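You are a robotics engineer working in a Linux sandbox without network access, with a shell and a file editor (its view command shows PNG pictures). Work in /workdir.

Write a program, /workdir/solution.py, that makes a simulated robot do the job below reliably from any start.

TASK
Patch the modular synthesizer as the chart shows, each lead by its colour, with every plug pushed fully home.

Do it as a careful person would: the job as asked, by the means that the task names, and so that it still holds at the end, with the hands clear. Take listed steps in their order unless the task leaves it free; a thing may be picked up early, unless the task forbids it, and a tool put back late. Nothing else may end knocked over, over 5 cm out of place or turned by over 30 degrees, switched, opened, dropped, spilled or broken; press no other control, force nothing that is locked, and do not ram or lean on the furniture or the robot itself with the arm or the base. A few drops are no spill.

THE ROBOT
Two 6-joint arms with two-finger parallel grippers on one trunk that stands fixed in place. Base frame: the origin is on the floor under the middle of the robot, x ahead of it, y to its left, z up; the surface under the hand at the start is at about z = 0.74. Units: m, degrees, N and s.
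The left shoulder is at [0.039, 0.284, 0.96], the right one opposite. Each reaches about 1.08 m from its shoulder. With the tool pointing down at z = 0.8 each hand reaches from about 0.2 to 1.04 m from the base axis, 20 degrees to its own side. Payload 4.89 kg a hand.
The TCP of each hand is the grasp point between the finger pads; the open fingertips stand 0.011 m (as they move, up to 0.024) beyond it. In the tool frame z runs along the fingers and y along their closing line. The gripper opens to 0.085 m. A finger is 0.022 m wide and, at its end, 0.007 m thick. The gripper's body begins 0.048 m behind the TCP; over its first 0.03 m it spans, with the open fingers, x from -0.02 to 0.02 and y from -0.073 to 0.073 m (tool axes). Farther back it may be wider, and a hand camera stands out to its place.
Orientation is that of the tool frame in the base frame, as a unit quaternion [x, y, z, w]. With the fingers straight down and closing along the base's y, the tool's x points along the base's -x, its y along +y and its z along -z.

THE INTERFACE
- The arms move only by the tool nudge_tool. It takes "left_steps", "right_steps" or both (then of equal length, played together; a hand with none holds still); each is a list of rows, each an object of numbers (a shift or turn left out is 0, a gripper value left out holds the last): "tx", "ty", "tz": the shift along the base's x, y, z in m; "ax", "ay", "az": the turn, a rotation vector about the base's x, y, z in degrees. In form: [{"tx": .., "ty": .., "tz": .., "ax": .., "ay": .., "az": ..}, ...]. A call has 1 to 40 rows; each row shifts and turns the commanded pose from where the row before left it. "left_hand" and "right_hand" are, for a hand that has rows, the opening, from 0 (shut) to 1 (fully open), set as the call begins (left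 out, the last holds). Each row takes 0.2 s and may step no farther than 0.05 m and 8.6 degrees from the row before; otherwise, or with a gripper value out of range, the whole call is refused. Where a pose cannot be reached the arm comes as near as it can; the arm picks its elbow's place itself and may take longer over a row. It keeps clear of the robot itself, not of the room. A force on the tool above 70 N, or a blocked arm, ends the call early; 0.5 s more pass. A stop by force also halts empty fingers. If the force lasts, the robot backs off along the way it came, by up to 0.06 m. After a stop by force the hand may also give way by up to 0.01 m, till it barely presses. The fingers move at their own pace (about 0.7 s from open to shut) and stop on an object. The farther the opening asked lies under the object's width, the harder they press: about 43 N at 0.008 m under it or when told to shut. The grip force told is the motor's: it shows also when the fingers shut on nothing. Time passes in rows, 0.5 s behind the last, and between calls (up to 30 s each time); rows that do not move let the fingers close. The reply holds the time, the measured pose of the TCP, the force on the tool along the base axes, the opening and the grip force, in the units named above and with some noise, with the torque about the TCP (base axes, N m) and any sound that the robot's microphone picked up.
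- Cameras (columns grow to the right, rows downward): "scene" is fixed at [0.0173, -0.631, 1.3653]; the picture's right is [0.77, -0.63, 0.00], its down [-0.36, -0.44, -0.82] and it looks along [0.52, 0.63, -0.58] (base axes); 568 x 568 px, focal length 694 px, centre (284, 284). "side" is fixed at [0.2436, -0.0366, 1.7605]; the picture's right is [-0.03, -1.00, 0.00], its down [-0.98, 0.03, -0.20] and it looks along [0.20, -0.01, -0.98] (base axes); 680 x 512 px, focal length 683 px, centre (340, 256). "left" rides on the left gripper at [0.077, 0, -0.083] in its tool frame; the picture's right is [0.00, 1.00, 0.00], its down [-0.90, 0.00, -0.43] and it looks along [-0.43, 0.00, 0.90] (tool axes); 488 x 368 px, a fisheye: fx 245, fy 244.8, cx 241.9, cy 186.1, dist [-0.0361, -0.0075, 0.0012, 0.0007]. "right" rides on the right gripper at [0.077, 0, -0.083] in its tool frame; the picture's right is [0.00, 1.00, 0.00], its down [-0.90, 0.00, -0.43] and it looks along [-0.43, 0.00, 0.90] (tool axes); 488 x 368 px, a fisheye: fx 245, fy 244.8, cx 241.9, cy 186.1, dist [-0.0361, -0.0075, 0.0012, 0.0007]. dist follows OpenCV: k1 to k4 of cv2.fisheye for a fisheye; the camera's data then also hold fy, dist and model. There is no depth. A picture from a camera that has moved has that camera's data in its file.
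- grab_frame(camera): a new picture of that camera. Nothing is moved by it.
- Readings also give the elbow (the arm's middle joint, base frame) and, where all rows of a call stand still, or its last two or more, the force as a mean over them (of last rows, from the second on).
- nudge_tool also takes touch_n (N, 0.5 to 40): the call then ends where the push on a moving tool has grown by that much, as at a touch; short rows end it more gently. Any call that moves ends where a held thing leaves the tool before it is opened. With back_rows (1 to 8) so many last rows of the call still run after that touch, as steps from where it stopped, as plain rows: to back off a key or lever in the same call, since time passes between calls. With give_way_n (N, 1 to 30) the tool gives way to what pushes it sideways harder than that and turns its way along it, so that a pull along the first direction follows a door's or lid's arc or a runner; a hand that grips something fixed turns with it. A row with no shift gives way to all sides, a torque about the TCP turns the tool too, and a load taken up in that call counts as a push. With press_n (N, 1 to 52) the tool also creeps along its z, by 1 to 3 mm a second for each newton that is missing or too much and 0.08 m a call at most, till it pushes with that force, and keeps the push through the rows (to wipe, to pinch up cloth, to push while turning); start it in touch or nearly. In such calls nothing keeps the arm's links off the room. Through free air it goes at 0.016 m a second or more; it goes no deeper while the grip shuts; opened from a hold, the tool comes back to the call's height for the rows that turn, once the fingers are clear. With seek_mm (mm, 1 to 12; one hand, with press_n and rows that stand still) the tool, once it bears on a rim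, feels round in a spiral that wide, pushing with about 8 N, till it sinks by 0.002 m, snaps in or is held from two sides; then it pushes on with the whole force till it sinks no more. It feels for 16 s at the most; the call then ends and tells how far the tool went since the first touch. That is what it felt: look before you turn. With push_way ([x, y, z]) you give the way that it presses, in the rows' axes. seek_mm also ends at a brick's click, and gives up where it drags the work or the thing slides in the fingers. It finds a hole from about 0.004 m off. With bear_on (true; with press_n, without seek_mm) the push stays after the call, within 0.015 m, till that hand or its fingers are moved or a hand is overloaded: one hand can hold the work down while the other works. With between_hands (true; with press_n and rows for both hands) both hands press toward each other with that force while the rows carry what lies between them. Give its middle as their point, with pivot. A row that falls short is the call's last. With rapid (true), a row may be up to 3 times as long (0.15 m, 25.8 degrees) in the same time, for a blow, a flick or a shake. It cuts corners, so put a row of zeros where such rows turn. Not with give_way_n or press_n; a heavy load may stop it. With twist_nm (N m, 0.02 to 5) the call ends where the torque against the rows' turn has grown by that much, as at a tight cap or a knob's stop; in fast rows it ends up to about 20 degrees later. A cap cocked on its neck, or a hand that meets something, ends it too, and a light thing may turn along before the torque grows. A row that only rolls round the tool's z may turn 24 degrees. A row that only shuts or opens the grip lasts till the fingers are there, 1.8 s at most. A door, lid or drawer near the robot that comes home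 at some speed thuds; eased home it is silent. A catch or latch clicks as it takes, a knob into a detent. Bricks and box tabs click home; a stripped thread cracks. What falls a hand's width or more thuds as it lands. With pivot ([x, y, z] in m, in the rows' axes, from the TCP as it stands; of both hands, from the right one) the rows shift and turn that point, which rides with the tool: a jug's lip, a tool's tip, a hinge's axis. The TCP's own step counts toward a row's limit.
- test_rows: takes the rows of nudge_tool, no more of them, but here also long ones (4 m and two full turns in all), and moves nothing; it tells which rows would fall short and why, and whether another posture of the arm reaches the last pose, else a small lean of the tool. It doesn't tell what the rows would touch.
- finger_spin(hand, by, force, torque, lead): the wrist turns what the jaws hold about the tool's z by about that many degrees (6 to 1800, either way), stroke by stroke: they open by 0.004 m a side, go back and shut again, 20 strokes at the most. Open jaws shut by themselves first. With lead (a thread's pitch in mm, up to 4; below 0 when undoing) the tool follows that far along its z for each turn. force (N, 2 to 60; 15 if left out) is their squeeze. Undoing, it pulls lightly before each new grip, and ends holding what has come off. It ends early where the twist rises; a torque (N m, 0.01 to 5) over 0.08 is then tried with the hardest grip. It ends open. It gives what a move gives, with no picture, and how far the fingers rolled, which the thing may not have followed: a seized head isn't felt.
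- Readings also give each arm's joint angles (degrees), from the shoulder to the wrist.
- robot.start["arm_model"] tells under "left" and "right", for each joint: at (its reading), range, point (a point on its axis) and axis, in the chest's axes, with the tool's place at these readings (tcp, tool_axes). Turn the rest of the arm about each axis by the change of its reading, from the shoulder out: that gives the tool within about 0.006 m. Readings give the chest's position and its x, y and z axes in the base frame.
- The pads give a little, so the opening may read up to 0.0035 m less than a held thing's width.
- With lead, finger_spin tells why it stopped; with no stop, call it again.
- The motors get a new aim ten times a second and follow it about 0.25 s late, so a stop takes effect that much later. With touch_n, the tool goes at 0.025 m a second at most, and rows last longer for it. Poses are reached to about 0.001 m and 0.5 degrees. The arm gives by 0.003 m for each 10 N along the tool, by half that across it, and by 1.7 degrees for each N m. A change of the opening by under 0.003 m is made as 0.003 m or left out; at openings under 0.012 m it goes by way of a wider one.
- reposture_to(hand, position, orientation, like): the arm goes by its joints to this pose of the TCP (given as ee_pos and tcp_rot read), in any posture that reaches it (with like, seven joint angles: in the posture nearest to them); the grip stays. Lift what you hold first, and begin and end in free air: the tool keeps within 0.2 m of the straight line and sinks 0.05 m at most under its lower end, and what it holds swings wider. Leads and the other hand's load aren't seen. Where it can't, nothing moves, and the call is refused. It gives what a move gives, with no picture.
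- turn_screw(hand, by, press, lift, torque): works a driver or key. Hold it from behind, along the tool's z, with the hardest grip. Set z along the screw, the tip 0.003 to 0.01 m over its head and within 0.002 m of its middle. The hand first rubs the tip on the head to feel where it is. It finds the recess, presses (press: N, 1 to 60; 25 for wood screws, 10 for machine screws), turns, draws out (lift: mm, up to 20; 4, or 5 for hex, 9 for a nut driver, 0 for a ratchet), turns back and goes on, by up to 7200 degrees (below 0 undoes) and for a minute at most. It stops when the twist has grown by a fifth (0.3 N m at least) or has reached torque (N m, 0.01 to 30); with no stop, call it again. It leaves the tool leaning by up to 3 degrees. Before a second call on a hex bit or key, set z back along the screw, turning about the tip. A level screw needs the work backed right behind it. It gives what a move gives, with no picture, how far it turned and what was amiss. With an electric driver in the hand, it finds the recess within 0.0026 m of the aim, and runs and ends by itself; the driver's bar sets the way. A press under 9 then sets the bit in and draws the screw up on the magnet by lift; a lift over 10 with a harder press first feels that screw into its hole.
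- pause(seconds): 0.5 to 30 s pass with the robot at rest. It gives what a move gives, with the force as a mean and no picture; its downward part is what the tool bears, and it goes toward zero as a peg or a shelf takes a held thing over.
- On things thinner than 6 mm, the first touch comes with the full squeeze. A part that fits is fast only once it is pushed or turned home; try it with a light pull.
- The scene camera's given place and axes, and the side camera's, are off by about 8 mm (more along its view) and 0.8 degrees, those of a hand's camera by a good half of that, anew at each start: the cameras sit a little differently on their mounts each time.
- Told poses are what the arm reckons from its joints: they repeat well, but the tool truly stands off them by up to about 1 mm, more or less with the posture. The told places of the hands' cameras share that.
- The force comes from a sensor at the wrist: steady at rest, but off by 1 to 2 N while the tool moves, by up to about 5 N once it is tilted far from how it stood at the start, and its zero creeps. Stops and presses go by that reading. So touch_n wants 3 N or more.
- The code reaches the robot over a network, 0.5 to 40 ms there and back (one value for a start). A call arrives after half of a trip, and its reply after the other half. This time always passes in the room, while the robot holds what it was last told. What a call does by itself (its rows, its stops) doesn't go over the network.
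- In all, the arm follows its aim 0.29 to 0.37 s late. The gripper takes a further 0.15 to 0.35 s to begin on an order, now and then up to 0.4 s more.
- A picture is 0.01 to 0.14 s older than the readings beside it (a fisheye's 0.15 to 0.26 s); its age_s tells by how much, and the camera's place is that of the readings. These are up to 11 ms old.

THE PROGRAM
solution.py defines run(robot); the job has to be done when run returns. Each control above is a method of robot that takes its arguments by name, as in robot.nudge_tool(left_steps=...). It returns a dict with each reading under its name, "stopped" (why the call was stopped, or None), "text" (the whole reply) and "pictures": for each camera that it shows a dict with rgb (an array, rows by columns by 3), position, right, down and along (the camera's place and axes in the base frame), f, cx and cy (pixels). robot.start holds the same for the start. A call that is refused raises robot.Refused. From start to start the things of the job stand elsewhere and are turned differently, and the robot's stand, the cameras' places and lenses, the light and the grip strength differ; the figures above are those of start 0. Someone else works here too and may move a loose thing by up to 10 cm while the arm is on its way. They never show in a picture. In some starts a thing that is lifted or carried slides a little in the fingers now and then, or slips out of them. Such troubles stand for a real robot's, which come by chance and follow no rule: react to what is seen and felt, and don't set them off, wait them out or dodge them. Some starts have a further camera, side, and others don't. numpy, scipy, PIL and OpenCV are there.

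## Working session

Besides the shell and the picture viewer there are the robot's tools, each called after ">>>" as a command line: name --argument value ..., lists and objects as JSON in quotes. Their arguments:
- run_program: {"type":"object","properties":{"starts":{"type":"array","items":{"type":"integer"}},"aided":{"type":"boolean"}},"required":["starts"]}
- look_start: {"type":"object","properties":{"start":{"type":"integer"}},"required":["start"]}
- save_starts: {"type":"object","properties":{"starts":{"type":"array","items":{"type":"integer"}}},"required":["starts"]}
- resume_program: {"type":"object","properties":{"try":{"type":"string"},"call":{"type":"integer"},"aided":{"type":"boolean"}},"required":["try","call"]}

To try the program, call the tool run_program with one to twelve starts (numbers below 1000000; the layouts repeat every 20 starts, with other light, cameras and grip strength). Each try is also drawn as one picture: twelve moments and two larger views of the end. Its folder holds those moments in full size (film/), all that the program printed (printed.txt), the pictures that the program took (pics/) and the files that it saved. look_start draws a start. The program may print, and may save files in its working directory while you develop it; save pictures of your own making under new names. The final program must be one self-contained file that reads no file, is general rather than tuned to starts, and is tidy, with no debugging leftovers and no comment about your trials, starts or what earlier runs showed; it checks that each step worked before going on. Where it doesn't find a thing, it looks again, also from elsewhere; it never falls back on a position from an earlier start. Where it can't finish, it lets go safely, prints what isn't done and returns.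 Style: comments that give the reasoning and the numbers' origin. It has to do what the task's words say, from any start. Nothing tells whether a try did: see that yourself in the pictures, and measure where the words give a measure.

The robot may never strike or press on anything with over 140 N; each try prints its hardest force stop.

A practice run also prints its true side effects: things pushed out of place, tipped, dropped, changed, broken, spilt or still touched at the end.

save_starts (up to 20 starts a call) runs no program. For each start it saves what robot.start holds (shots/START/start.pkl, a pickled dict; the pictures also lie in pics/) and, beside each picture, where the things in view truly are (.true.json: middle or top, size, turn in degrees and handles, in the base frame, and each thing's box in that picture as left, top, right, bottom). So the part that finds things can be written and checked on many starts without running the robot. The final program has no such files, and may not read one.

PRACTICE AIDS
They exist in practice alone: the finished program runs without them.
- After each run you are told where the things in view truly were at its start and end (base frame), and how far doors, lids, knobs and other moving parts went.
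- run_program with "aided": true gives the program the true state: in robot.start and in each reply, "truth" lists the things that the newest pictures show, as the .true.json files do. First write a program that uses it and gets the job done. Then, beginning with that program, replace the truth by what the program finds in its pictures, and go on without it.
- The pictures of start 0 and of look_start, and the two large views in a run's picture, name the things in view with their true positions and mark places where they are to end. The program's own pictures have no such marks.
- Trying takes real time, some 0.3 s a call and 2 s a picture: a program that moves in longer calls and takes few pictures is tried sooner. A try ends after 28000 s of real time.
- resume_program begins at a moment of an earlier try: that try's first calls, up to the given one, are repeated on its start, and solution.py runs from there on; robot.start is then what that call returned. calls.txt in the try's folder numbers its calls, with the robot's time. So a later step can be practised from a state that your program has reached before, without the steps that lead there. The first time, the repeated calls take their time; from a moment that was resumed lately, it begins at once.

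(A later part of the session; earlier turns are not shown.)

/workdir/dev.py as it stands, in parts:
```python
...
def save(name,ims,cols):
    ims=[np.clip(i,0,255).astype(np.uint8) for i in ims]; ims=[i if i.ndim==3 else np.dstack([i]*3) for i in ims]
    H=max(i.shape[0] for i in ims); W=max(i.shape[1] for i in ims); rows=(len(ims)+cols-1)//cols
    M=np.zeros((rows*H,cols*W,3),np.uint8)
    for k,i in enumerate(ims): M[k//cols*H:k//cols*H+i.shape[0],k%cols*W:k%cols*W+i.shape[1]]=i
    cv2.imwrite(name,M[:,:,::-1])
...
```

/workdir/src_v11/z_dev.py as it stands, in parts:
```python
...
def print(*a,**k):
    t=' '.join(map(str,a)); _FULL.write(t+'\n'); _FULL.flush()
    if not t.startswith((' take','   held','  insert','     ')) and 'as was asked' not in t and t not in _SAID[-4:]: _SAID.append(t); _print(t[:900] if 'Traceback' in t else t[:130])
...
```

```bash
cd /workdir; cat > chk.py <<'E'
"""chk.py: lines 'start yx,yy yx,yy gx,gy ...' (mm; yellow green red blue orange) -> worst distance from the chart's jack"""
import sys,itertools,numpy as np
J=lambda m,r:(-4.5 if r=='r' else -44.5)+1j*(2-m)*56
WANT=[(J(0,'f'),J(1,'f')),(J(0,'r'),J(2,'f')),(J(1,'r'),J(3,'r')),(J(2,'r'),J(4,'r')),(J(3,'f'),J(4,'f'))]
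for l in sys.stdin:
    n,*v=l.split(); P=np.array([complex(*map(float,x.split(','))) for x in v]).reshape(5,2)
    P=np.array([sorted(p,key=lambda z:-z.imag) for p in P]).ravel(); W=np.array(WANT).ravel()
    a,b=W-W.mean(),P-P.mean(); r=(b*a.conj()).sum(); r/=abs(r)
    print(n,'worst %.1f mm'%abs(b-r*a).max(),'yaw %.0f'%np.degrees(np.angle(r)))
E
python3 chk.py <<'E'
7000 448,19 435,73 461,-36 474,83 513,-81 487,28 500,-26 526,-135 487,-145 474,-90
7021 426,129 419,184 459,189 433,73 466,134 479,23 486,-33 473,78 447,-38 440,18
7042 458,2 477,-51 495,15 497,-104 554,-142 515,-37 573,-195 534,-90 516,-156 536,-209
7063 399,82 400,138 398,26 440,137 439,81 437,-31 438,25 436,-87 396,-86 397,-30
7084 505,114 510,59 514,2 545,117 558,-50 549,62 554,6 562,-106 522,-109 518,-53
7105 416,89 419,145 459,142 412,33 448,-25 455,86 452,30 444,-81 404,-79 408,-23
7126 508,167 508,111 548,167 508,55 547,-1 548,111 548,55 547,-57 507,-1 507,-57
7147 533,73 539,17 544,-39 573,77 589,-91 579,21 584,-35 594,-146 555,-150 549,-94
7168 548,163 548,107 547,51 588,162 586,-6 587,106 585,-62 587,50 546,-5 545,-61
7189 548,188 544,132 588,184 539,76 575,17 584,129 579,73 570,-39 531,-36 535,20
E
```

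```text
7000 worst 0.4 mm yaw 13
7021 worst 0.7 mm yaw 7
7042 worst 0.7 mm yaw 20
7063 worst 0.2 mm yaw -1
7084 worst 0.7 mm yaw 4
7105 worst 0.5 mm yaw -4
7126 worst 0.4 mm yaw -0
7147 worst 0.5 mm yaw 5
7168 worst 0.6 mm yaw -1
7189 worst 0.5 mm yaw -5
```

View /workdir/runs/051_start7126/film.png

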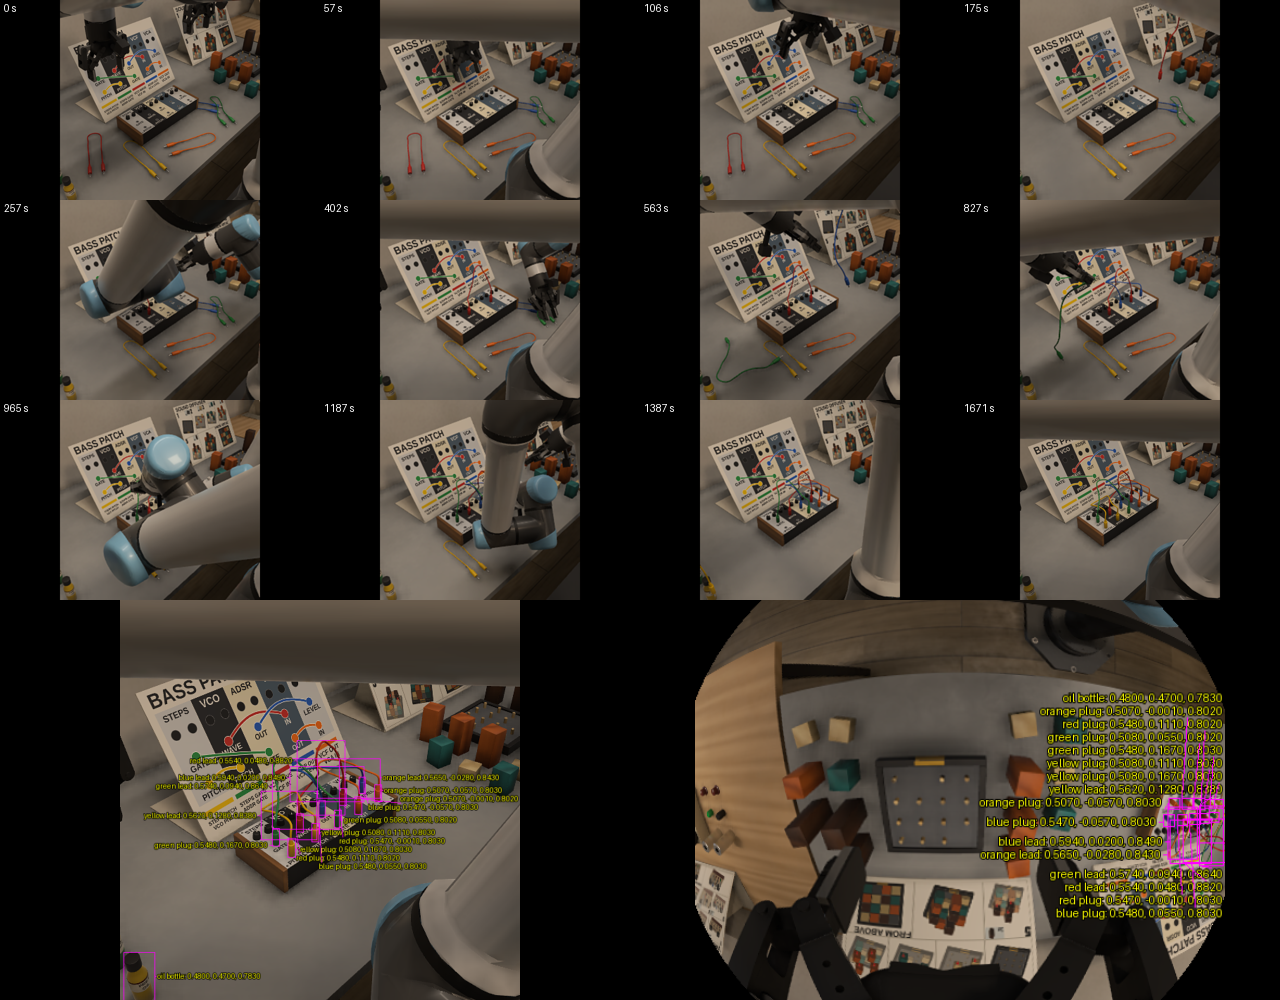

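>>> run_program --starts '[7210,7231,7252,7273,7294,7315,7336,7357,7378,7399]'

```text
start 7210: the program ran to its end; ended at 1284 s after 789 calls; force stops 0; side effects: none; picture: runs/052_start7210/film.png
truly, at the start (base frame, m): yellow lead middle [0.564, 0.173, 0.743]; yellow plug middle [0.468, 0.141, 0.746], turned -60.0 degrees; yellow plug middle [0.488, 0.106, 0.746], turned -60.0 degrees; green lead middle [0.534, -0.36, 0.743]; green plug middle [0.432, -0.359, 0.746], turned -79.0 degrees; green plug middle [0.439, -0.398, 0.746], turned -79.0 degrees; red lead middle [0.47, 0.166, 0.743]; red plug middle [0.391, 0.174, 0.746], turned -116.0 degrees; red plug middle [0.374, 0.138, 0.746], turned -116.0 degrees; blue lead middle [0.419, -0.269, 0.743]; blue plug middle [0.316, -0.264, 0.746], turned -63.0 degrees; blue plug middle [0.334, -0.3, 0.746], turned -63.0 degrees; orange lead middle [0.431, -0.143, 0.743]; orange plug middle [0.388, -0.051, 0.746], turned -144.0 degrees; orange plug middle [0.356, -0.075, 0.746], turned -144.0 degrees; patch chart middle [0.776, 0.041, 0.873], turned -101.0 degrees
truly, at the end (base frame, m): yellow lead middle [0.545, -0.006, 0.863]; yellow plug middle [0.493, 0.008, 0.802], turned -115.0 degrees; yellow plug middle [0.492, -0.048, 0.803], turned 9.0 degrees; green lead middle [0.556, -0.061, 0.872]; green plug middle [0.49, -0.104, 0.803], turned -67.0 degrees; green plug middle [0.534, 0.006, 0.802], turned 149.0 degrees; red lead middle [0.581, -0.111, 0.829]; red plug middle [0.528, -0.162, 0.803], turned 146.0 degrees; red plug middle [0.532, -0.05, 0.802], turned -115.0 degrees; blue lead middle [0.582, -0.16, 0.851]; blue plug middle [0.526, -0.218, 0.803], turned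 -70.0 degrees; blue plug middle [0.53, -0.106, 0.803], turned 64.0 degrees; orange lead middle [0.521, -0.185, 0.873]; orange plug middle [0.488, -0.16, 0.803], turned 65.0 degrees; orange plug middle [0.486, -0.216, 0.803], turned -92.0 degrees; orange block middle [0.415, -0.56, 0.785], turned -96.0 degrees
Done: every lead is patched as the chart shows, and every plug is home.

start 7231: the program ran to its end; ended at 1372 s after 810 calls; force stops 0; side effects: none; picture: runs/052_start7231/film.png
truly, at the start (base frame, m): yellow lead middle [0.506, 0.355, 0.748]; yellow plug middle [0.415, 0.311, 0.746], turned -52.0 degrees; yellow plug middle [0.439, 0.28, 0.746], turned -52.0 degrees; green lead middle [0.621, -0.219, 0.743]; green plug middle [0.53, -0.174, 0.746], turned -105.0 degrees; green plug middle [0.52, -0.213, 0.746], turned -105.0 degrees; red lead middle [0.599, 0.355, 0.743]; red plug middle [0.522, 0.421, 0.746], turned -119.0 degrees; red plug middle [0.502, 0.387, 0.746], turned -119.0 degrees; blue lead middle [0.445, -0.04, 0.745]; blue plug middle [0.348, -0.07, 0.746], turned -62.0 degrees; blue plug middle [0.365, -0.104, 0.746], turned -60.0 degrees; orange lead middle [0.464, 0.05, 0.744]; orange plug middle [0.43, 0.145, 0.746], turned -149.0 degrees; orange plug middle [0.395, 0.125, 0.746], turned -147.0 degrees; cleaner bottle middle [0.56, 0.52, 0.789], turned -75.0 degrees
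truly, at the end (base frame, m): yellow lead middle [0.587, 0.214, 0.825]; yellow plug middle [0.534, 0.228, 0.802], turned -113.0 degrees; yellow plug middle [0.537, 0.172, 0.803], turned 0.0 degrees; green lead middle [0.523, 0.173, 0.819]; green plug middle [0.539, 0.116, 0.803], turned 16.0 degrees; green plug middle [0.574, 0.23, 0.803], turned 157.0 degrees; red lead middle [0.631, 0.124, 0.825]; red plug middle [0.577, 0.174, 0.803], turned -112.0 degrees; red plug middle [0.582, 0.062, 0.803], turned -5.0 degrees; blue lead middle [0.636, 0.061, 0.831]; blue plug middle [0.579, 0.118, 0.803], turned -152.0 degrees; blue plug middle [0.584, 0.006, 0.802], turned -76.0 degrees; orange lead middle [0.6, 0.037, 0.841]; orange plug middle [0.542, 0.06, 0.803], turned -107.0 degrees; orange plug middle [0.544, 0.004, 0.802], turned -32.0 degrees; oil bottle middle [0.48, 0.52, 0.783], turned -75.0 degrees
Done: every lead is patched as the chart shows, and every plug is home.

start 7252: the program ran to its end; ended at 1501 s after 874 calls; force stops 0; side effects: none; picture: runs/052_start7252/film.png
truly, at the start (base frame, m): yellow lead middle [0.474, 0.192, 0.743]; yellow plug middle [0.379, 0.154, 0.746], turned -57.0 degrees; yellow plug middle [0.402, 0.121, 0.746], turned -57.0 degrees; green lead middle [0.489, -0.38, 0.743]; green plug middle [0.407, -0.323, 0.746], turned -119.0 degrees; green plug middle [0.387, -0.358, 0.746], turned -119.0 degrees; red lead middle [0.546, 0.223, 0.744]; red plug middle [0.471, 0.292, 0.746], turned -120.0 degrees; red plug middle [0.45, 0.258, 0.746], turned -121.0 degrees; blue lead middle [0.469, -0.256, 0.743]; blue plug middle [0.375, -0.217, 0.746], turned -101.0 degrees; blue plug middle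 [0.368, -0.256, 0.746], turned -101.0 degrees; orange lead middle [0.355, -0.164, 0.743]; orange plug middle [0.357, -0.074, 0.746], turned -174.0 degrees; orange plug middle [0.318, -0.078, 0.746], turned -174.0 degrees; patch chart middle [0.78, -0.151, 0.873], turned -103.0 degrees
truly, at the end (base frame, m): yellow lead middle [0.539, 0.04, 0.822]; yellow plug middle [0.488, 0.055, 0.803], turned -110.0 degrees; yellow plug middle [0.489, -0.001, 0.803], turned 33.0 degrees; green lead middle [0.471, 0.012, 0.843]; green plug middle [0.49, -0.057, 0.803], turned 16.0 degrees; green plug middle [0.527, 0.056, 0.803], turned -168.0 degrees; red lead middle [0.585, -0.06, 0.85]; red plug middle [0.531, -0.112, 0.803], turned 27.0 degrees; red plug middle [0.529, 0.0, 0.803], turned -119.0 degrees; blue lead middle [0.586, -0.118, 0.846]; blue plug middle [0.53, -0.056, 0.803], turned 176.0 degrees; blue plug middle [0.532, -0.168, 0.803], turned -70.0 degrees; orange lead middle [0.497, -0.121, 0.887]; orange plug middle [0.492, -0.169, 0.803], turned -66.0 degrees; orange plug middle [0.491, -0.113, 0.803], turned 169.0 degrees; orange block middle [0.415, -0.51, 0.785], turned -96.0 degrees
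Done: every lead is patched as the chart shows, and every plug is home.

start 7273: the program ran to its end; ended at 1341 s after 804 calls; force stops 0; side effects: none; picture: runs/052_start7273/film.png
truly, at the start (base frame, m): yellow lead middle [0.407, 0.327, 0.743]; yellow plug middle [0.309, 0.356, 0.746], turned -95.0 degrees; yellow plug middle [0.306, 0.316, 0.746], turned -95.0 degrees; green lead middle [0.501, -0.225, 0.743]; green plug middle [0.417, -0.167, 0.746], turned -113.0 degrees; green plug middle [0.401, -0.204, 0.746], turned -113.0 degrees; red lead middle [0.513, 0.417, 0.743]; red plug middle [0.412, 0.407, 0.746], turned -73.0 degrees; red plug middle [0.424, 0.368, 0.746], turned -73.0 degrees; blue lead middle [0.43, -0.071, 0.743]; blue plug middle [0.347, -0.013, 0.746], turned -114.0 degrees; blue plug middle [0.331, -0.049, 0.746], turned -114.0 degrees; orange lead middle [0.282, 0.07, 0.743]; orange plug middle [0.334, 0.157, 0.746], turned 160.0 degrees; orange plug middle [0.296, 0.17, 0.746], turned 160.0 degrees; polish bottle middle [0.545, 0.525, 0.795], turned -75.0 degrees
truly, at the end (base frame, m): yellow lead middle [0.491, 0.186, 0.888]; yellow plug middle [0.462, 0.16, 0.803], turned 49.0 degrees; yellow plug middle [0.455, 0.215, 0.802], turned -98.0 degrees; green lead middle [0.509, 0.163, 0.887]; green plug middle [0.469, 0.104, 0.803], turned -71.0 degrees; green plug middle [0.495, 0.22, 0.803], turned -172.0 degrees; red lead middle [0.554, 0.11, 0.817]; red plug middle [0.502, 0.165, 0.803], turned -159.0 degrees; red plug middle [0.516, 0.054, 0.802], turned 11.0 degrees; blue lead middle [0.567, 0.05, 0.823]; blue plug middle [0.509, 0.109, 0.803], turned 167.0 degrees; blue plug middle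 [0.523, -0.002, 0.802], turned -80.0 degrees; orange lead middle [0.537, 0.028, 0.837]; orange plug middle [0.476, 0.049, 0.802], turned -102.0 degrees; orange plug middle [0.483, -0.007, 0.802], turned -37.0 degrees; oil bottle middle [0.38, 0.52, 0.783], turned -75.0 degrees
Done: every lead is patched as the chart shows, and every plug is home.

start 7294: the program ran to its end; ended at 1273 s after 766 calls; force stops 0; side effects: none; picture: runs/052_start7294/film.png
truly, at the start (base frame, m): yellow lead middle [0.484, 0.158, 0.743]; yellow plug middle [0.383, 0.159, 0.746], turned -79.0 degrees; yellow plug middle [0.39, 0.12, 0.746], turned -79.0 degrees; green lead middle [0.585, -0.277, 0.743]; green plug middle [0.489, -0.3, 0.746], turned -63.0 degrees; green plug middle [0.5, -0.339, 0.746], turned -63.0 degrees; red lead middle [0.47, 0.247, 0.743]; red plug middle [0.373, 0.279, 0.746], turned -97.0 degrees; red plug middle [0.368, 0.239, 0.746], turned -97.0 degrees; blue lead middle [0.65, -0.2, 0.743]; blue plug middle [0.545, -0.207, 0.746], turned -77.0 degrees; blue plug middle [0.562, -0.242, 0.746], turned -78.0 degrees; orange lead middle [0.408, -0.041, 0.743]; orange plug middle [0.386, 0.059, 0.746], turned -156.0 degrees; orange plug middle [0.349, 0.042, 0.746], turned -156.0 degrees; teal block middle [0.545, -0.43, 0.77], turned -102.0 degrees
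truly, at the end (base frame, m): yellow lead middle [0.597, 0.074, 0.83]; yellow plug middle [0.542, 0.088, 0.803], turned -108.0 degrees; yellow plug middle [0.544, 0.032, 0.803], turned 26.0 degrees; green lead middle [0.537, 0.049, 0.857]; green plug middle [0.547, -0.024, 0.803], turned -62.0 degrees; green plug middle [0.582, 0.09, 0.803], turned 147.0 degrees; red lead middle [0.641, -0.022, 0.854]; red plug middle [0.589, -0.078, 0.803], turned 49.0 degrees; red plug middle [0.584, 0.034, 0.803], turned -111.0 degrees; blue lead middle [0.644, -0.082, 0.85]; blue plug middle [0.587, -0.022, 0.803], turned -171.0 degrees; blue plug middle [0.592, -0.134, 0.803], turned -83.0 degrees; orange lead middle [0.559, -0.113, 0.895]; orange plug middle [0.552, -0.136, 0.802], turned 19.0 degrees; orange plug middle [0.549, -0.08, 0.803], turned -109.0 degrees; orange block middle [0.465, -0.51, 0.785], turned -96.0 degrees
Done: every lead is patched as the chart shows, and every plug is home.

start 7315: the program ran to its end; ended at 1363 s after 816 calls; force stops 0; side effects: none; picture: runs/052_start7315/film.png
truly, at the start (base frame, m): yellow lead middle [0.662, 0.37, 0.743]; yellow plug middle [0.56, 0.367, 0.746], turned -77.0 degrees; yellow plug middle [0.569, 0.328, 0.746], turned -77.0 degrees; green lead middle [0.58, -0.163, 0.743]; green plug middle [0.478, -0.174, 0.746], turned -73.0 degrees; green plug middle [0.49, -0.212, 0.746], turned -73.0 degrees; red lead middle [0.669, 0.437, 0.743]; red plug middle [0.568, 0.453, 0.746], turned -88.0 degrees; red plug middle [0.57, 0.413, 0.746], turned -88.0 degrees; blue lead middle [0.49, -0.091, 0.743]; blue plug middle [0.416, -0.021, 0.746], turned -122.0 degrees; blue plug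 middle [0.395, -0.055, 0.746], turned -122.0 degrees; orange lead middle [0.472, 0.111, 0.743]; orange plug middle [0.52, 0.2, 0.746], turned 163.0 degrees; orange plug middle [0.482, 0.212, 0.746], turned 163.0 degrees; oil bottle middle [0.53, 0.52, 0.783], turned -75.0 degrees
truly, at the end (base frame, m): yellow lead middle [0.653, 0.234, 0.868]; yellow plug middle [0.603, 0.246, 0.803], turned -103.0 degrees; yellow plug middle [0.603, 0.19, 0.802], turned -4.0 degrees; green lead middle [0.661, 0.181, 0.879]; green plug middle [0.603, 0.134, 0.803], turned -73.0 degrees; green plug middle [0.643, 0.246, 0.802], turned 149.0 degrees; red lead middle [0.672, 0.13, 0.887]; red plug middle [0.643, 0.078, 0.803], turned 49.0 degrees; red plug middle [0.643, 0.19, 0.803], turned -107.0 degrees; blue lead middle [0.596, 0.069, 0.83]; blue plug middle [0.643, 0.022, 0.803], turned 12.0 degrees; blue plug middle [0.643, 0.134, 0.803], turned 109.0 degrees; orange lead middle [0.661, 0.052, 0.84]; orange plug middle [0.603, 0.078, 0.802], turned -109.0 degrees; orange plug middle [0.603, 0.022, 0.803], turned -32.0 degrees; oil bottle middle [0.53, 0.52, 0.783], turned -75.0 degrees
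Done: every lead is patched as the chart shows, and every plug is home.

start 7336: the program ran to its end; ended at 1364 s after 820 calls; force stops 0; side effects: none; picture: runs/052_start7336/film.png
truly, at the start (base frame, m): yellow lead middle [0.465, 0.201, 0.743]; yellow plug middle [0.371, 0.239, 0.746], turned -101.0 degrees; yellow plug middle [0.364, 0.2, 0.746], turned -101.0 degrees; green lead middle [0.41, -0.191, 0.745]; green plug middle [0.314, -0.226, 0.746], turned -59.0 degrees; green plug middle [0.332, -0.256, 0.746], turned -59.0 degrees; red lead middle [0.52, 0.279, 0.743]; red plug middle [0.431, 0.328, 0.746], turned -107.0 degrees; red plug middle [0.419, 0.29, 0.746], turned -107.0 degrees; blue lead middle [0.42, -0.159, 0.745]; blue plug middle [0.336, -0.098, 0.746], turned -115.0 degrees; blue plug middle [0.321, -0.14, 0.746], turned -111.0 degrees; orange lead middle [0.313, 0.009, 0.743]; orange plug middle [0.38, 0.086, 0.746], turned 150.0 degrees; orange plug middle [0.345, 0.106, 0.746], turned 150.0 degrees; polish bottle middle [0.595, 0.425, 0.795], turned -75.0 degrees
truly, at the end (base frame, m): yellow lead middle [0.539, 0.106, 0.845]; yellow plug middle [0.48, 0.125, 0.803], turned -113.0 degrees; yellow plug middle [0.484, 0.069, 0.803], turned 9.0 degrees; green lead middle [0.558, 0.059, 0.839]; green plug middle [0.52, 0.128, 0.802], turned -170.0 degrees; green plug middle [0.489, 0.013, 0.802], turned -61.0 degrees; red lead middle [0.556, 0.027, 0.834]; red plug middle [0.533, -0.039, 0.803], turned 50.0 degrees; red plug middle [0.524, 0.072, 0.803], turned 176.0 degrees; blue lead middle [0.587, -0.041, 0.833]; blue plug middle [0.529, 0.016, 0.803], turned 163.0 degrees; blue plug middle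 [0.538, -0.095, 0.803], turned -56.0 degrees; orange lead middle [0.553, -0.066, 0.841]; orange plug middle [0.493, -0.043, 0.803], turned -107.0 degrees; orange plug middle [0.498, -0.098, 0.803], turned -40.0 degrees; orange block middle [0.415, -0.46, 0.785], turned -96.0 degrees
Done: every lead is patched as the chart shows, and every plug is home.

start 7357: the program ran to its end; ended at 1428 s after 827 calls; force stops 0; side effects: none; picture: runs/052_start7357/film.png
truly, at the start (base frame, m): yellow lead middle [0.389, 0.091, 0.76]; yellow plug middle [0.352, 0.184, 0.746], turned -128.0 degrees; yellow plug middle [0.327, 0.152, 0.746], turned -127.0 degrees; green lead middle [0.505, -0.27, 0.743]; green plug middle [0.407, -0.24, 0.746], turned -96.0 degrees; green plug middle [0.403, -0.28, 0.746], turned -96.0 degrees; red lead middle [0.448, 0.264, 0.743]; red plug middle [0.376, 0.337, 0.746], turned -124.0 degrees; red plug middle [0.354, 0.303, 0.746], turned -124.0 degrees; blue lead middle [0.37, -0.181, 0.743]; blue plug middle [0.269, -0.174, 0.746], turned -82.0 degrees; blue plug middle [0.274, -0.214, 0.746], turned -82.0 degrees; orange lead middle [0.293, -0.113, 0.743]; orange plug middle [0.283, -0.022, 0.746], turned -174.0 degrees; orange plug middle [0.243, -0.026, 0.746], turned -174.0 degrees; patch chart middle [0.72, -0.076, 0.873], turned -75.0 degrees
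truly, at the end (base frame, m): yellow lead middle [0.456, 0.075, 0.822]; yellow plug middle [0.434, 0.069, 0.803], turned -121.0 degrees; yellow plug middle [0.438, 0.125, 0.802], turned -79.0 degrees; green lead middle [0.471, 0.067, 0.891]; green plug middle [0.429, 0.013, 0.803], turned -70.0 degrees; green plug middle [0.478, 0.121, 0.803], turned 145.0 degrees; red lead middle [0.467, 0.01, 0.871]; red plug middle [0.464, -0.046, 0.803], turned 44.0 degrees; red plug middle [0.474, 0.065, 0.803], turned -118.0 degrees; blue lead middle [0.495, -0.044, 0.884]; blue plug middle [0.459, -0.102, 0.803], turned 44.0 degrees; blue plug middle [0.469, 0.01, 0.803], turned -107.0 degrees; orange lead middle [0.459, -0.061, 0.878]; orange plug middle [0.419, -0.099, 0.803], turned -78.0 degrees; orange plug middle [0.424, -0.043, 0.802], turned -161.0 degrees; orange block middle [0.365, -0.46, 0.785], turned -96.0 degrees
Done: every lead is patched as the chart shows, and every plug is home.

start 7378: the program ran to its end; ended at 1567 s after 930 calls; force stops 0; side effects: none; picture: runs/052_start7378/film.png
truly, at the start (base frame, m): yellow lead middle [0.387, 0.234, 0.743]; yellow plug middle [0.291, 0.269, 0.746], turned -99.0 degrees; yellow plug middle [0.285, 0.23, 0.746], turned -99.0 degrees; green lead middle [0.432, -0.276, 0.743]; green plug middle [0.341, -0.235, 0.746], turned -107.0 degrees; green plug middle [0.329, -0.273, 0.746], turned -107.0 degrees; red lead middle [0.365, 0.382, 0.743]; red plug middle [0.263, 0.371, 0.746], turned -73.0 degrees; red plug middle [0.275, 0.333, 0.746], turned -73.0 degrees; blue lead middle [0.454, -0.189, 0.743]; blue plug middle [0.37, -0.132, 0.746], turned -113.0 degrees; blue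 plug middle [0.354, -0.169, 0.746], turned -113.0 degrees; orange lead middle [0.332, -0.069, 0.743]; orange plug middle [0.312, 0.032, 0.746], turned -143.0 degrees; orange plug middle [0.28, 0.008, 0.746], turned -143.0 degrees; patch chart middle [0.714, 0.042, 0.873], turned -110.0 degrees
truly, at the end (base frame, m): yellow lead middle [0.458, 0.146, 0.851]; yellow plug middle [0.41, 0.183, 0.803], turned -166.0 degrees; yellow plug middle [0.403, 0.128, 0.803], turned -57.0 degrees; green lead middle [0.385, 0.143, 0.836]; green plug middle [0.395, 0.072, 0.803], turned 18.0 degrees; green plug middle [0.45, 0.178, 0.803], turned -137.0 degrees; red lead middle [0.488, 0.056, 0.853]; red plug middle [0.427, 0.011, 0.803], turned 40.0 degrees; red plug middle [0.442, 0.122, 0.802], turned -105.0 degrees; blue lead middle [0.48, 0.011, 0.851]; blue plug middle [0.434, 0.067, 0.802], turned -157.0 degrees; blue plug middle [0.419, -0.044, 0.803], turned -18.0 degrees; orange lead middle [0.353, -0.013, 0.819]; orange plug middle [0.379, -0.039, 0.802], turned -21.0 degrees; orange plug middle [0.387, 0.017, 0.802], turned -124.0 degrees; oil bottle middle [0.38, 0.47, 0.783], turned -75.0 degrees
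Done: every lead is patched as the chart shows, and every plug is home.

start 7399: the program ran to its end; ended at 1412 s after 856 calls; force stops 0; side effects: none; picture: runs/052_start7399/film.png
truly, at the start (base frame, m): yellow lead middle [0.544, 0.183, 0.743]; yellow plug middle [0.463, 0.244, 0.746], turned -116.0 degrees; yellow plug middle [0.445, 0.208, 0.746], turned -115.0 degrees; green lead middle [0.347, -0.274, 0.743]; green plug middle [0.255, -0.23, 0.746], turned -104.0 degrees; green plug middle [0.245, -0.269, 0.746], turned -104.0 degrees; red lead middle [0.351, 0.367, 0.743]; red plug middle [0.253, 0.332, 0.746], turned -51.0 degrees; red plug middle [0.279, 0.301, 0.746], turned -51.0 degrees; blue lead middle [0.451, -0.222, 0.743]; blue plug middle [0.355, -0.186, 0.746], turned -99.0 degrees; blue plug middle [0.349, -0.225, 0.746], turned -99.0 degrees; orange lead middle [0.328, 0.048, 0.743]; orange plug middle [0.349, 0.148, 0.746], turned 179.0 degrees; orange plug middle [0.309, 0.148, 0.746], turned 179.0 degrees; patch chart middle [0.724, -0.022, 0.873], turned -104.0 degrees
truly, at the end (base frame, m): yellow lead middle [0.461, 0.078, 0.874]; yellow plug middle [0.425, 0.13, 0.803], turned -103.0 degrees; yellow plug middle [0.424, 0.074, 0.803], turned -86.0 degrees; green lead middle [0.469, 0.069, 0.889]; green plug middle [0.422, 0.018, 0.803], turned -74.0 degrees; green plug middle [0.465, 0.129, 0.802], turned 142.0 degrees; red lead middle [0.509, 0.005, 0.82]; red plug middle [0.464, 0.073, 0.803], turned -159.0 degrees; red plug middle [0.46, -0.039, 0.802], turned -45.0 degrees; blue lead middle [0.49, -0.039, 0.886]; blue plug middle [0.459, -0.095, 0.803], turned -82.0 degrees; blue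 plug middle [0.462, 0.017, 0.803], turned 124.0 degrees; orange lead middle [0.424, -0.071, 0.896]; orange plug middle [0.419, -0.094, 0.803], turned 27.0 degrees; orange plug middle [0.42, -0.038, 0.802], turned -113.0 degrees; orange block middle [0.365, -0.46, 0.785], turned -96.0 degrees
Done: every lead is patched as the chart shows, and every plug is home.
```

```bash
cd /workdir && cmp solution.py v/final_v11.py && echo same && ls runs | grep '^052' && sed -n 1,60p chk.py
```

```text
same
052_start7210
052_start7231
052_start7252
052_start7273
052_start7294
052_start7315
052_start7336
052_start7357
052_start7378
052_start7399
"""chk.py: lines 'start yx,yy yx,yy gx,gy ...' (mm; yellow green red blue orange) -> worst distance from the chart's jack"""
import sys,itertools,numpy as np
J=lambda m,r:(-4.5 if r=='r' else -44.5)+1j*(2-m)*56
WANT=[(J(0,'f'),J(1,'f')),(J(0,'r'),J(2,'f')),(J(1,'r'),J(3,'r')),(J(2,'r'),J(4,'r')),(J(3,'f'),J(4,'f'))]
for l in sys.stdin:
    n,*v=l.split(); P=np.array([complex(*map(float,x.split(','))) for x in v]).reshape(5,2)
    P=np.array([sorted(p,key=lambda z:-z.imag) for p in P]).ravel(); W=np.array(WANT).ravel()
    a,b=W-W.mean(),P-P.mean(); r=(b*a.conj()).sum(); r/=abs(r)
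    print(n,'worst %.1f mm'%abs(b-r*a).max(),'yaw %.0f'%np.degrees(np.angle(r)))
```

View /workdir/runs/052_start7378/film.png

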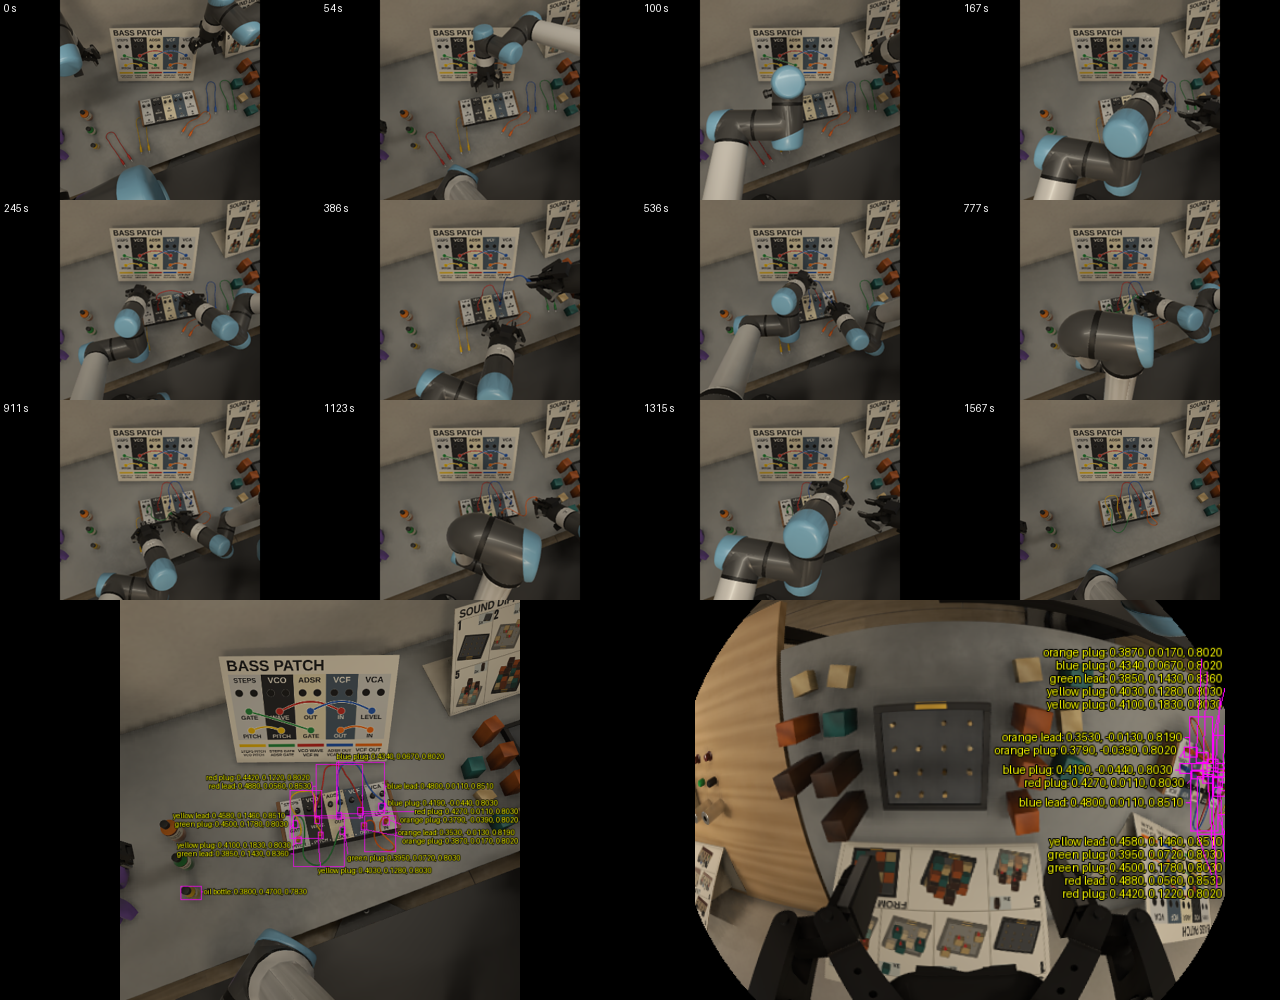

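```bash
cd /workdir && ls -la runs/052_start7378 runs/052_start7378/film | head -60; for d in runs/052_start*; do echo "== $d"; tail -n 5 $d/printed.txt; done; grep -rl "yellow plug" runs/052_start7378 | head
```

```text
runs/052_start7378:
total 1244
drwxr-xr-x   4 agent agent    4096 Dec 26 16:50 .
drwxr-xr-x 155 agent agent    4096 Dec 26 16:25 ..
-rw-r--r--   1 agent agent   21349 Jan  1  1970 calls.txt
drwxr-xr-x   2 agent agent    4096 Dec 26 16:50 film
-rw-r--r--   1 agent agent 1115476 Jan  1  1970 film.png
drwxr-xr-x   2 agent agent   12288 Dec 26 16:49 pics
-rw-r--r--   1 agent agent      72 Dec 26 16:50 printed.txt
-rw-r--r--   1 agent agent  101194 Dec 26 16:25 solution.py

runs/052_start7378/film:
total 1976
drwxr-xr-x 2 agent agent   4096 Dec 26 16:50 .
drwxr-xr-x 4 agent agent   4096 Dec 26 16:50 ..
-rw-r--r-- 1 agent agent 178899 Jan  1  1970 00_0s.png
-rw-r--r-- 1 agent agent 163962 Jan  1  1970 01_54s.png
-rw-r--r-- 1 agent agent 160482 Jan  1  1970 02_100s.png
-rw-r--r-- 1 agent agent 165994 Jan  1  1970 03_167s.png
-rw-r--r-- 1 agent agent 166697 Jan  1  1970 04_245s.png
-rw-r--r-- 1 agent agent 165078 Jan  1  1970 05_386s.png
-rw-r--r-- 1 agent agent 165086 Jan  1  1970 06_536s.png
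-rw-r--r-- 1 agent agent 159354 Jan  1  1970 07_777s.png
-rw-r--r-- 1 agent agent 167001 Jan  1  1970 08_911s.png
-rw-r--r-- 1 agent agent 164812 Jan  1  1970 09_1123s.png
-rw-r--r-- 1 agent agent 163464 Jan  1  1970 10_1315s.png
-rw-r--r-- 1 agent agent 169590 Jan  1  1970 11_1567s.png
== runs/052_start7210
Done: every lead is patched as the chart shows, and every plug is home.
== runs/052_start7231
Done: every lead is patched as the chart shows, and every plug is home.
== runs/052_start7252
Done: every lead is patched as the chart shows, and every plug is home.
== runs/052_start7273
Done: every lead is patched as the chart shows, and every plug is home.
== runs/052_start7294
Done: every lead is patched as the chart shows, and every plug is home.
== runs/052_start7315
Done: every lead is patched as the chart shows, and every plug is home.
== runs/052_start7336
Done: every lead is patched as the chart shows, and every plug is home.
== runs/052_start7357
Done: every lead is patched as the chart shows, and every plug is home.
== runs/052_start7378
Done: every lead is patched as the chart shows, and every plug is home.
== runs/052_start7399
Done: every lead is patched as the chart shows, and every plug is home.
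```

```bash
cd /workdir && mkdir -p endviews && python3 -c "
from PIL import Image
import glob
for d in sorted(glob.glob('runs/052_start*')):
    im=Image.open(d+'/film.png').convert('RGB'); w,h=im.size
    a=im.crop((110,600,530,h)); b=im.crop((690,600,1230,h))
    o=Image.new('RGB',(960,h-600)); o.paste(a,(0,0)); o.paste(b,(420,0))
    o.resize((1920,2*(h-600)),Image.LANCZOS).save('endviews/'+d[-4:]+'.png')
"; ls endviews
```

```text
7210.png
7231.png
7252.png
7273.png
7294.png
7315.png
7336.png
7357.png
7378.png
7399.png
```

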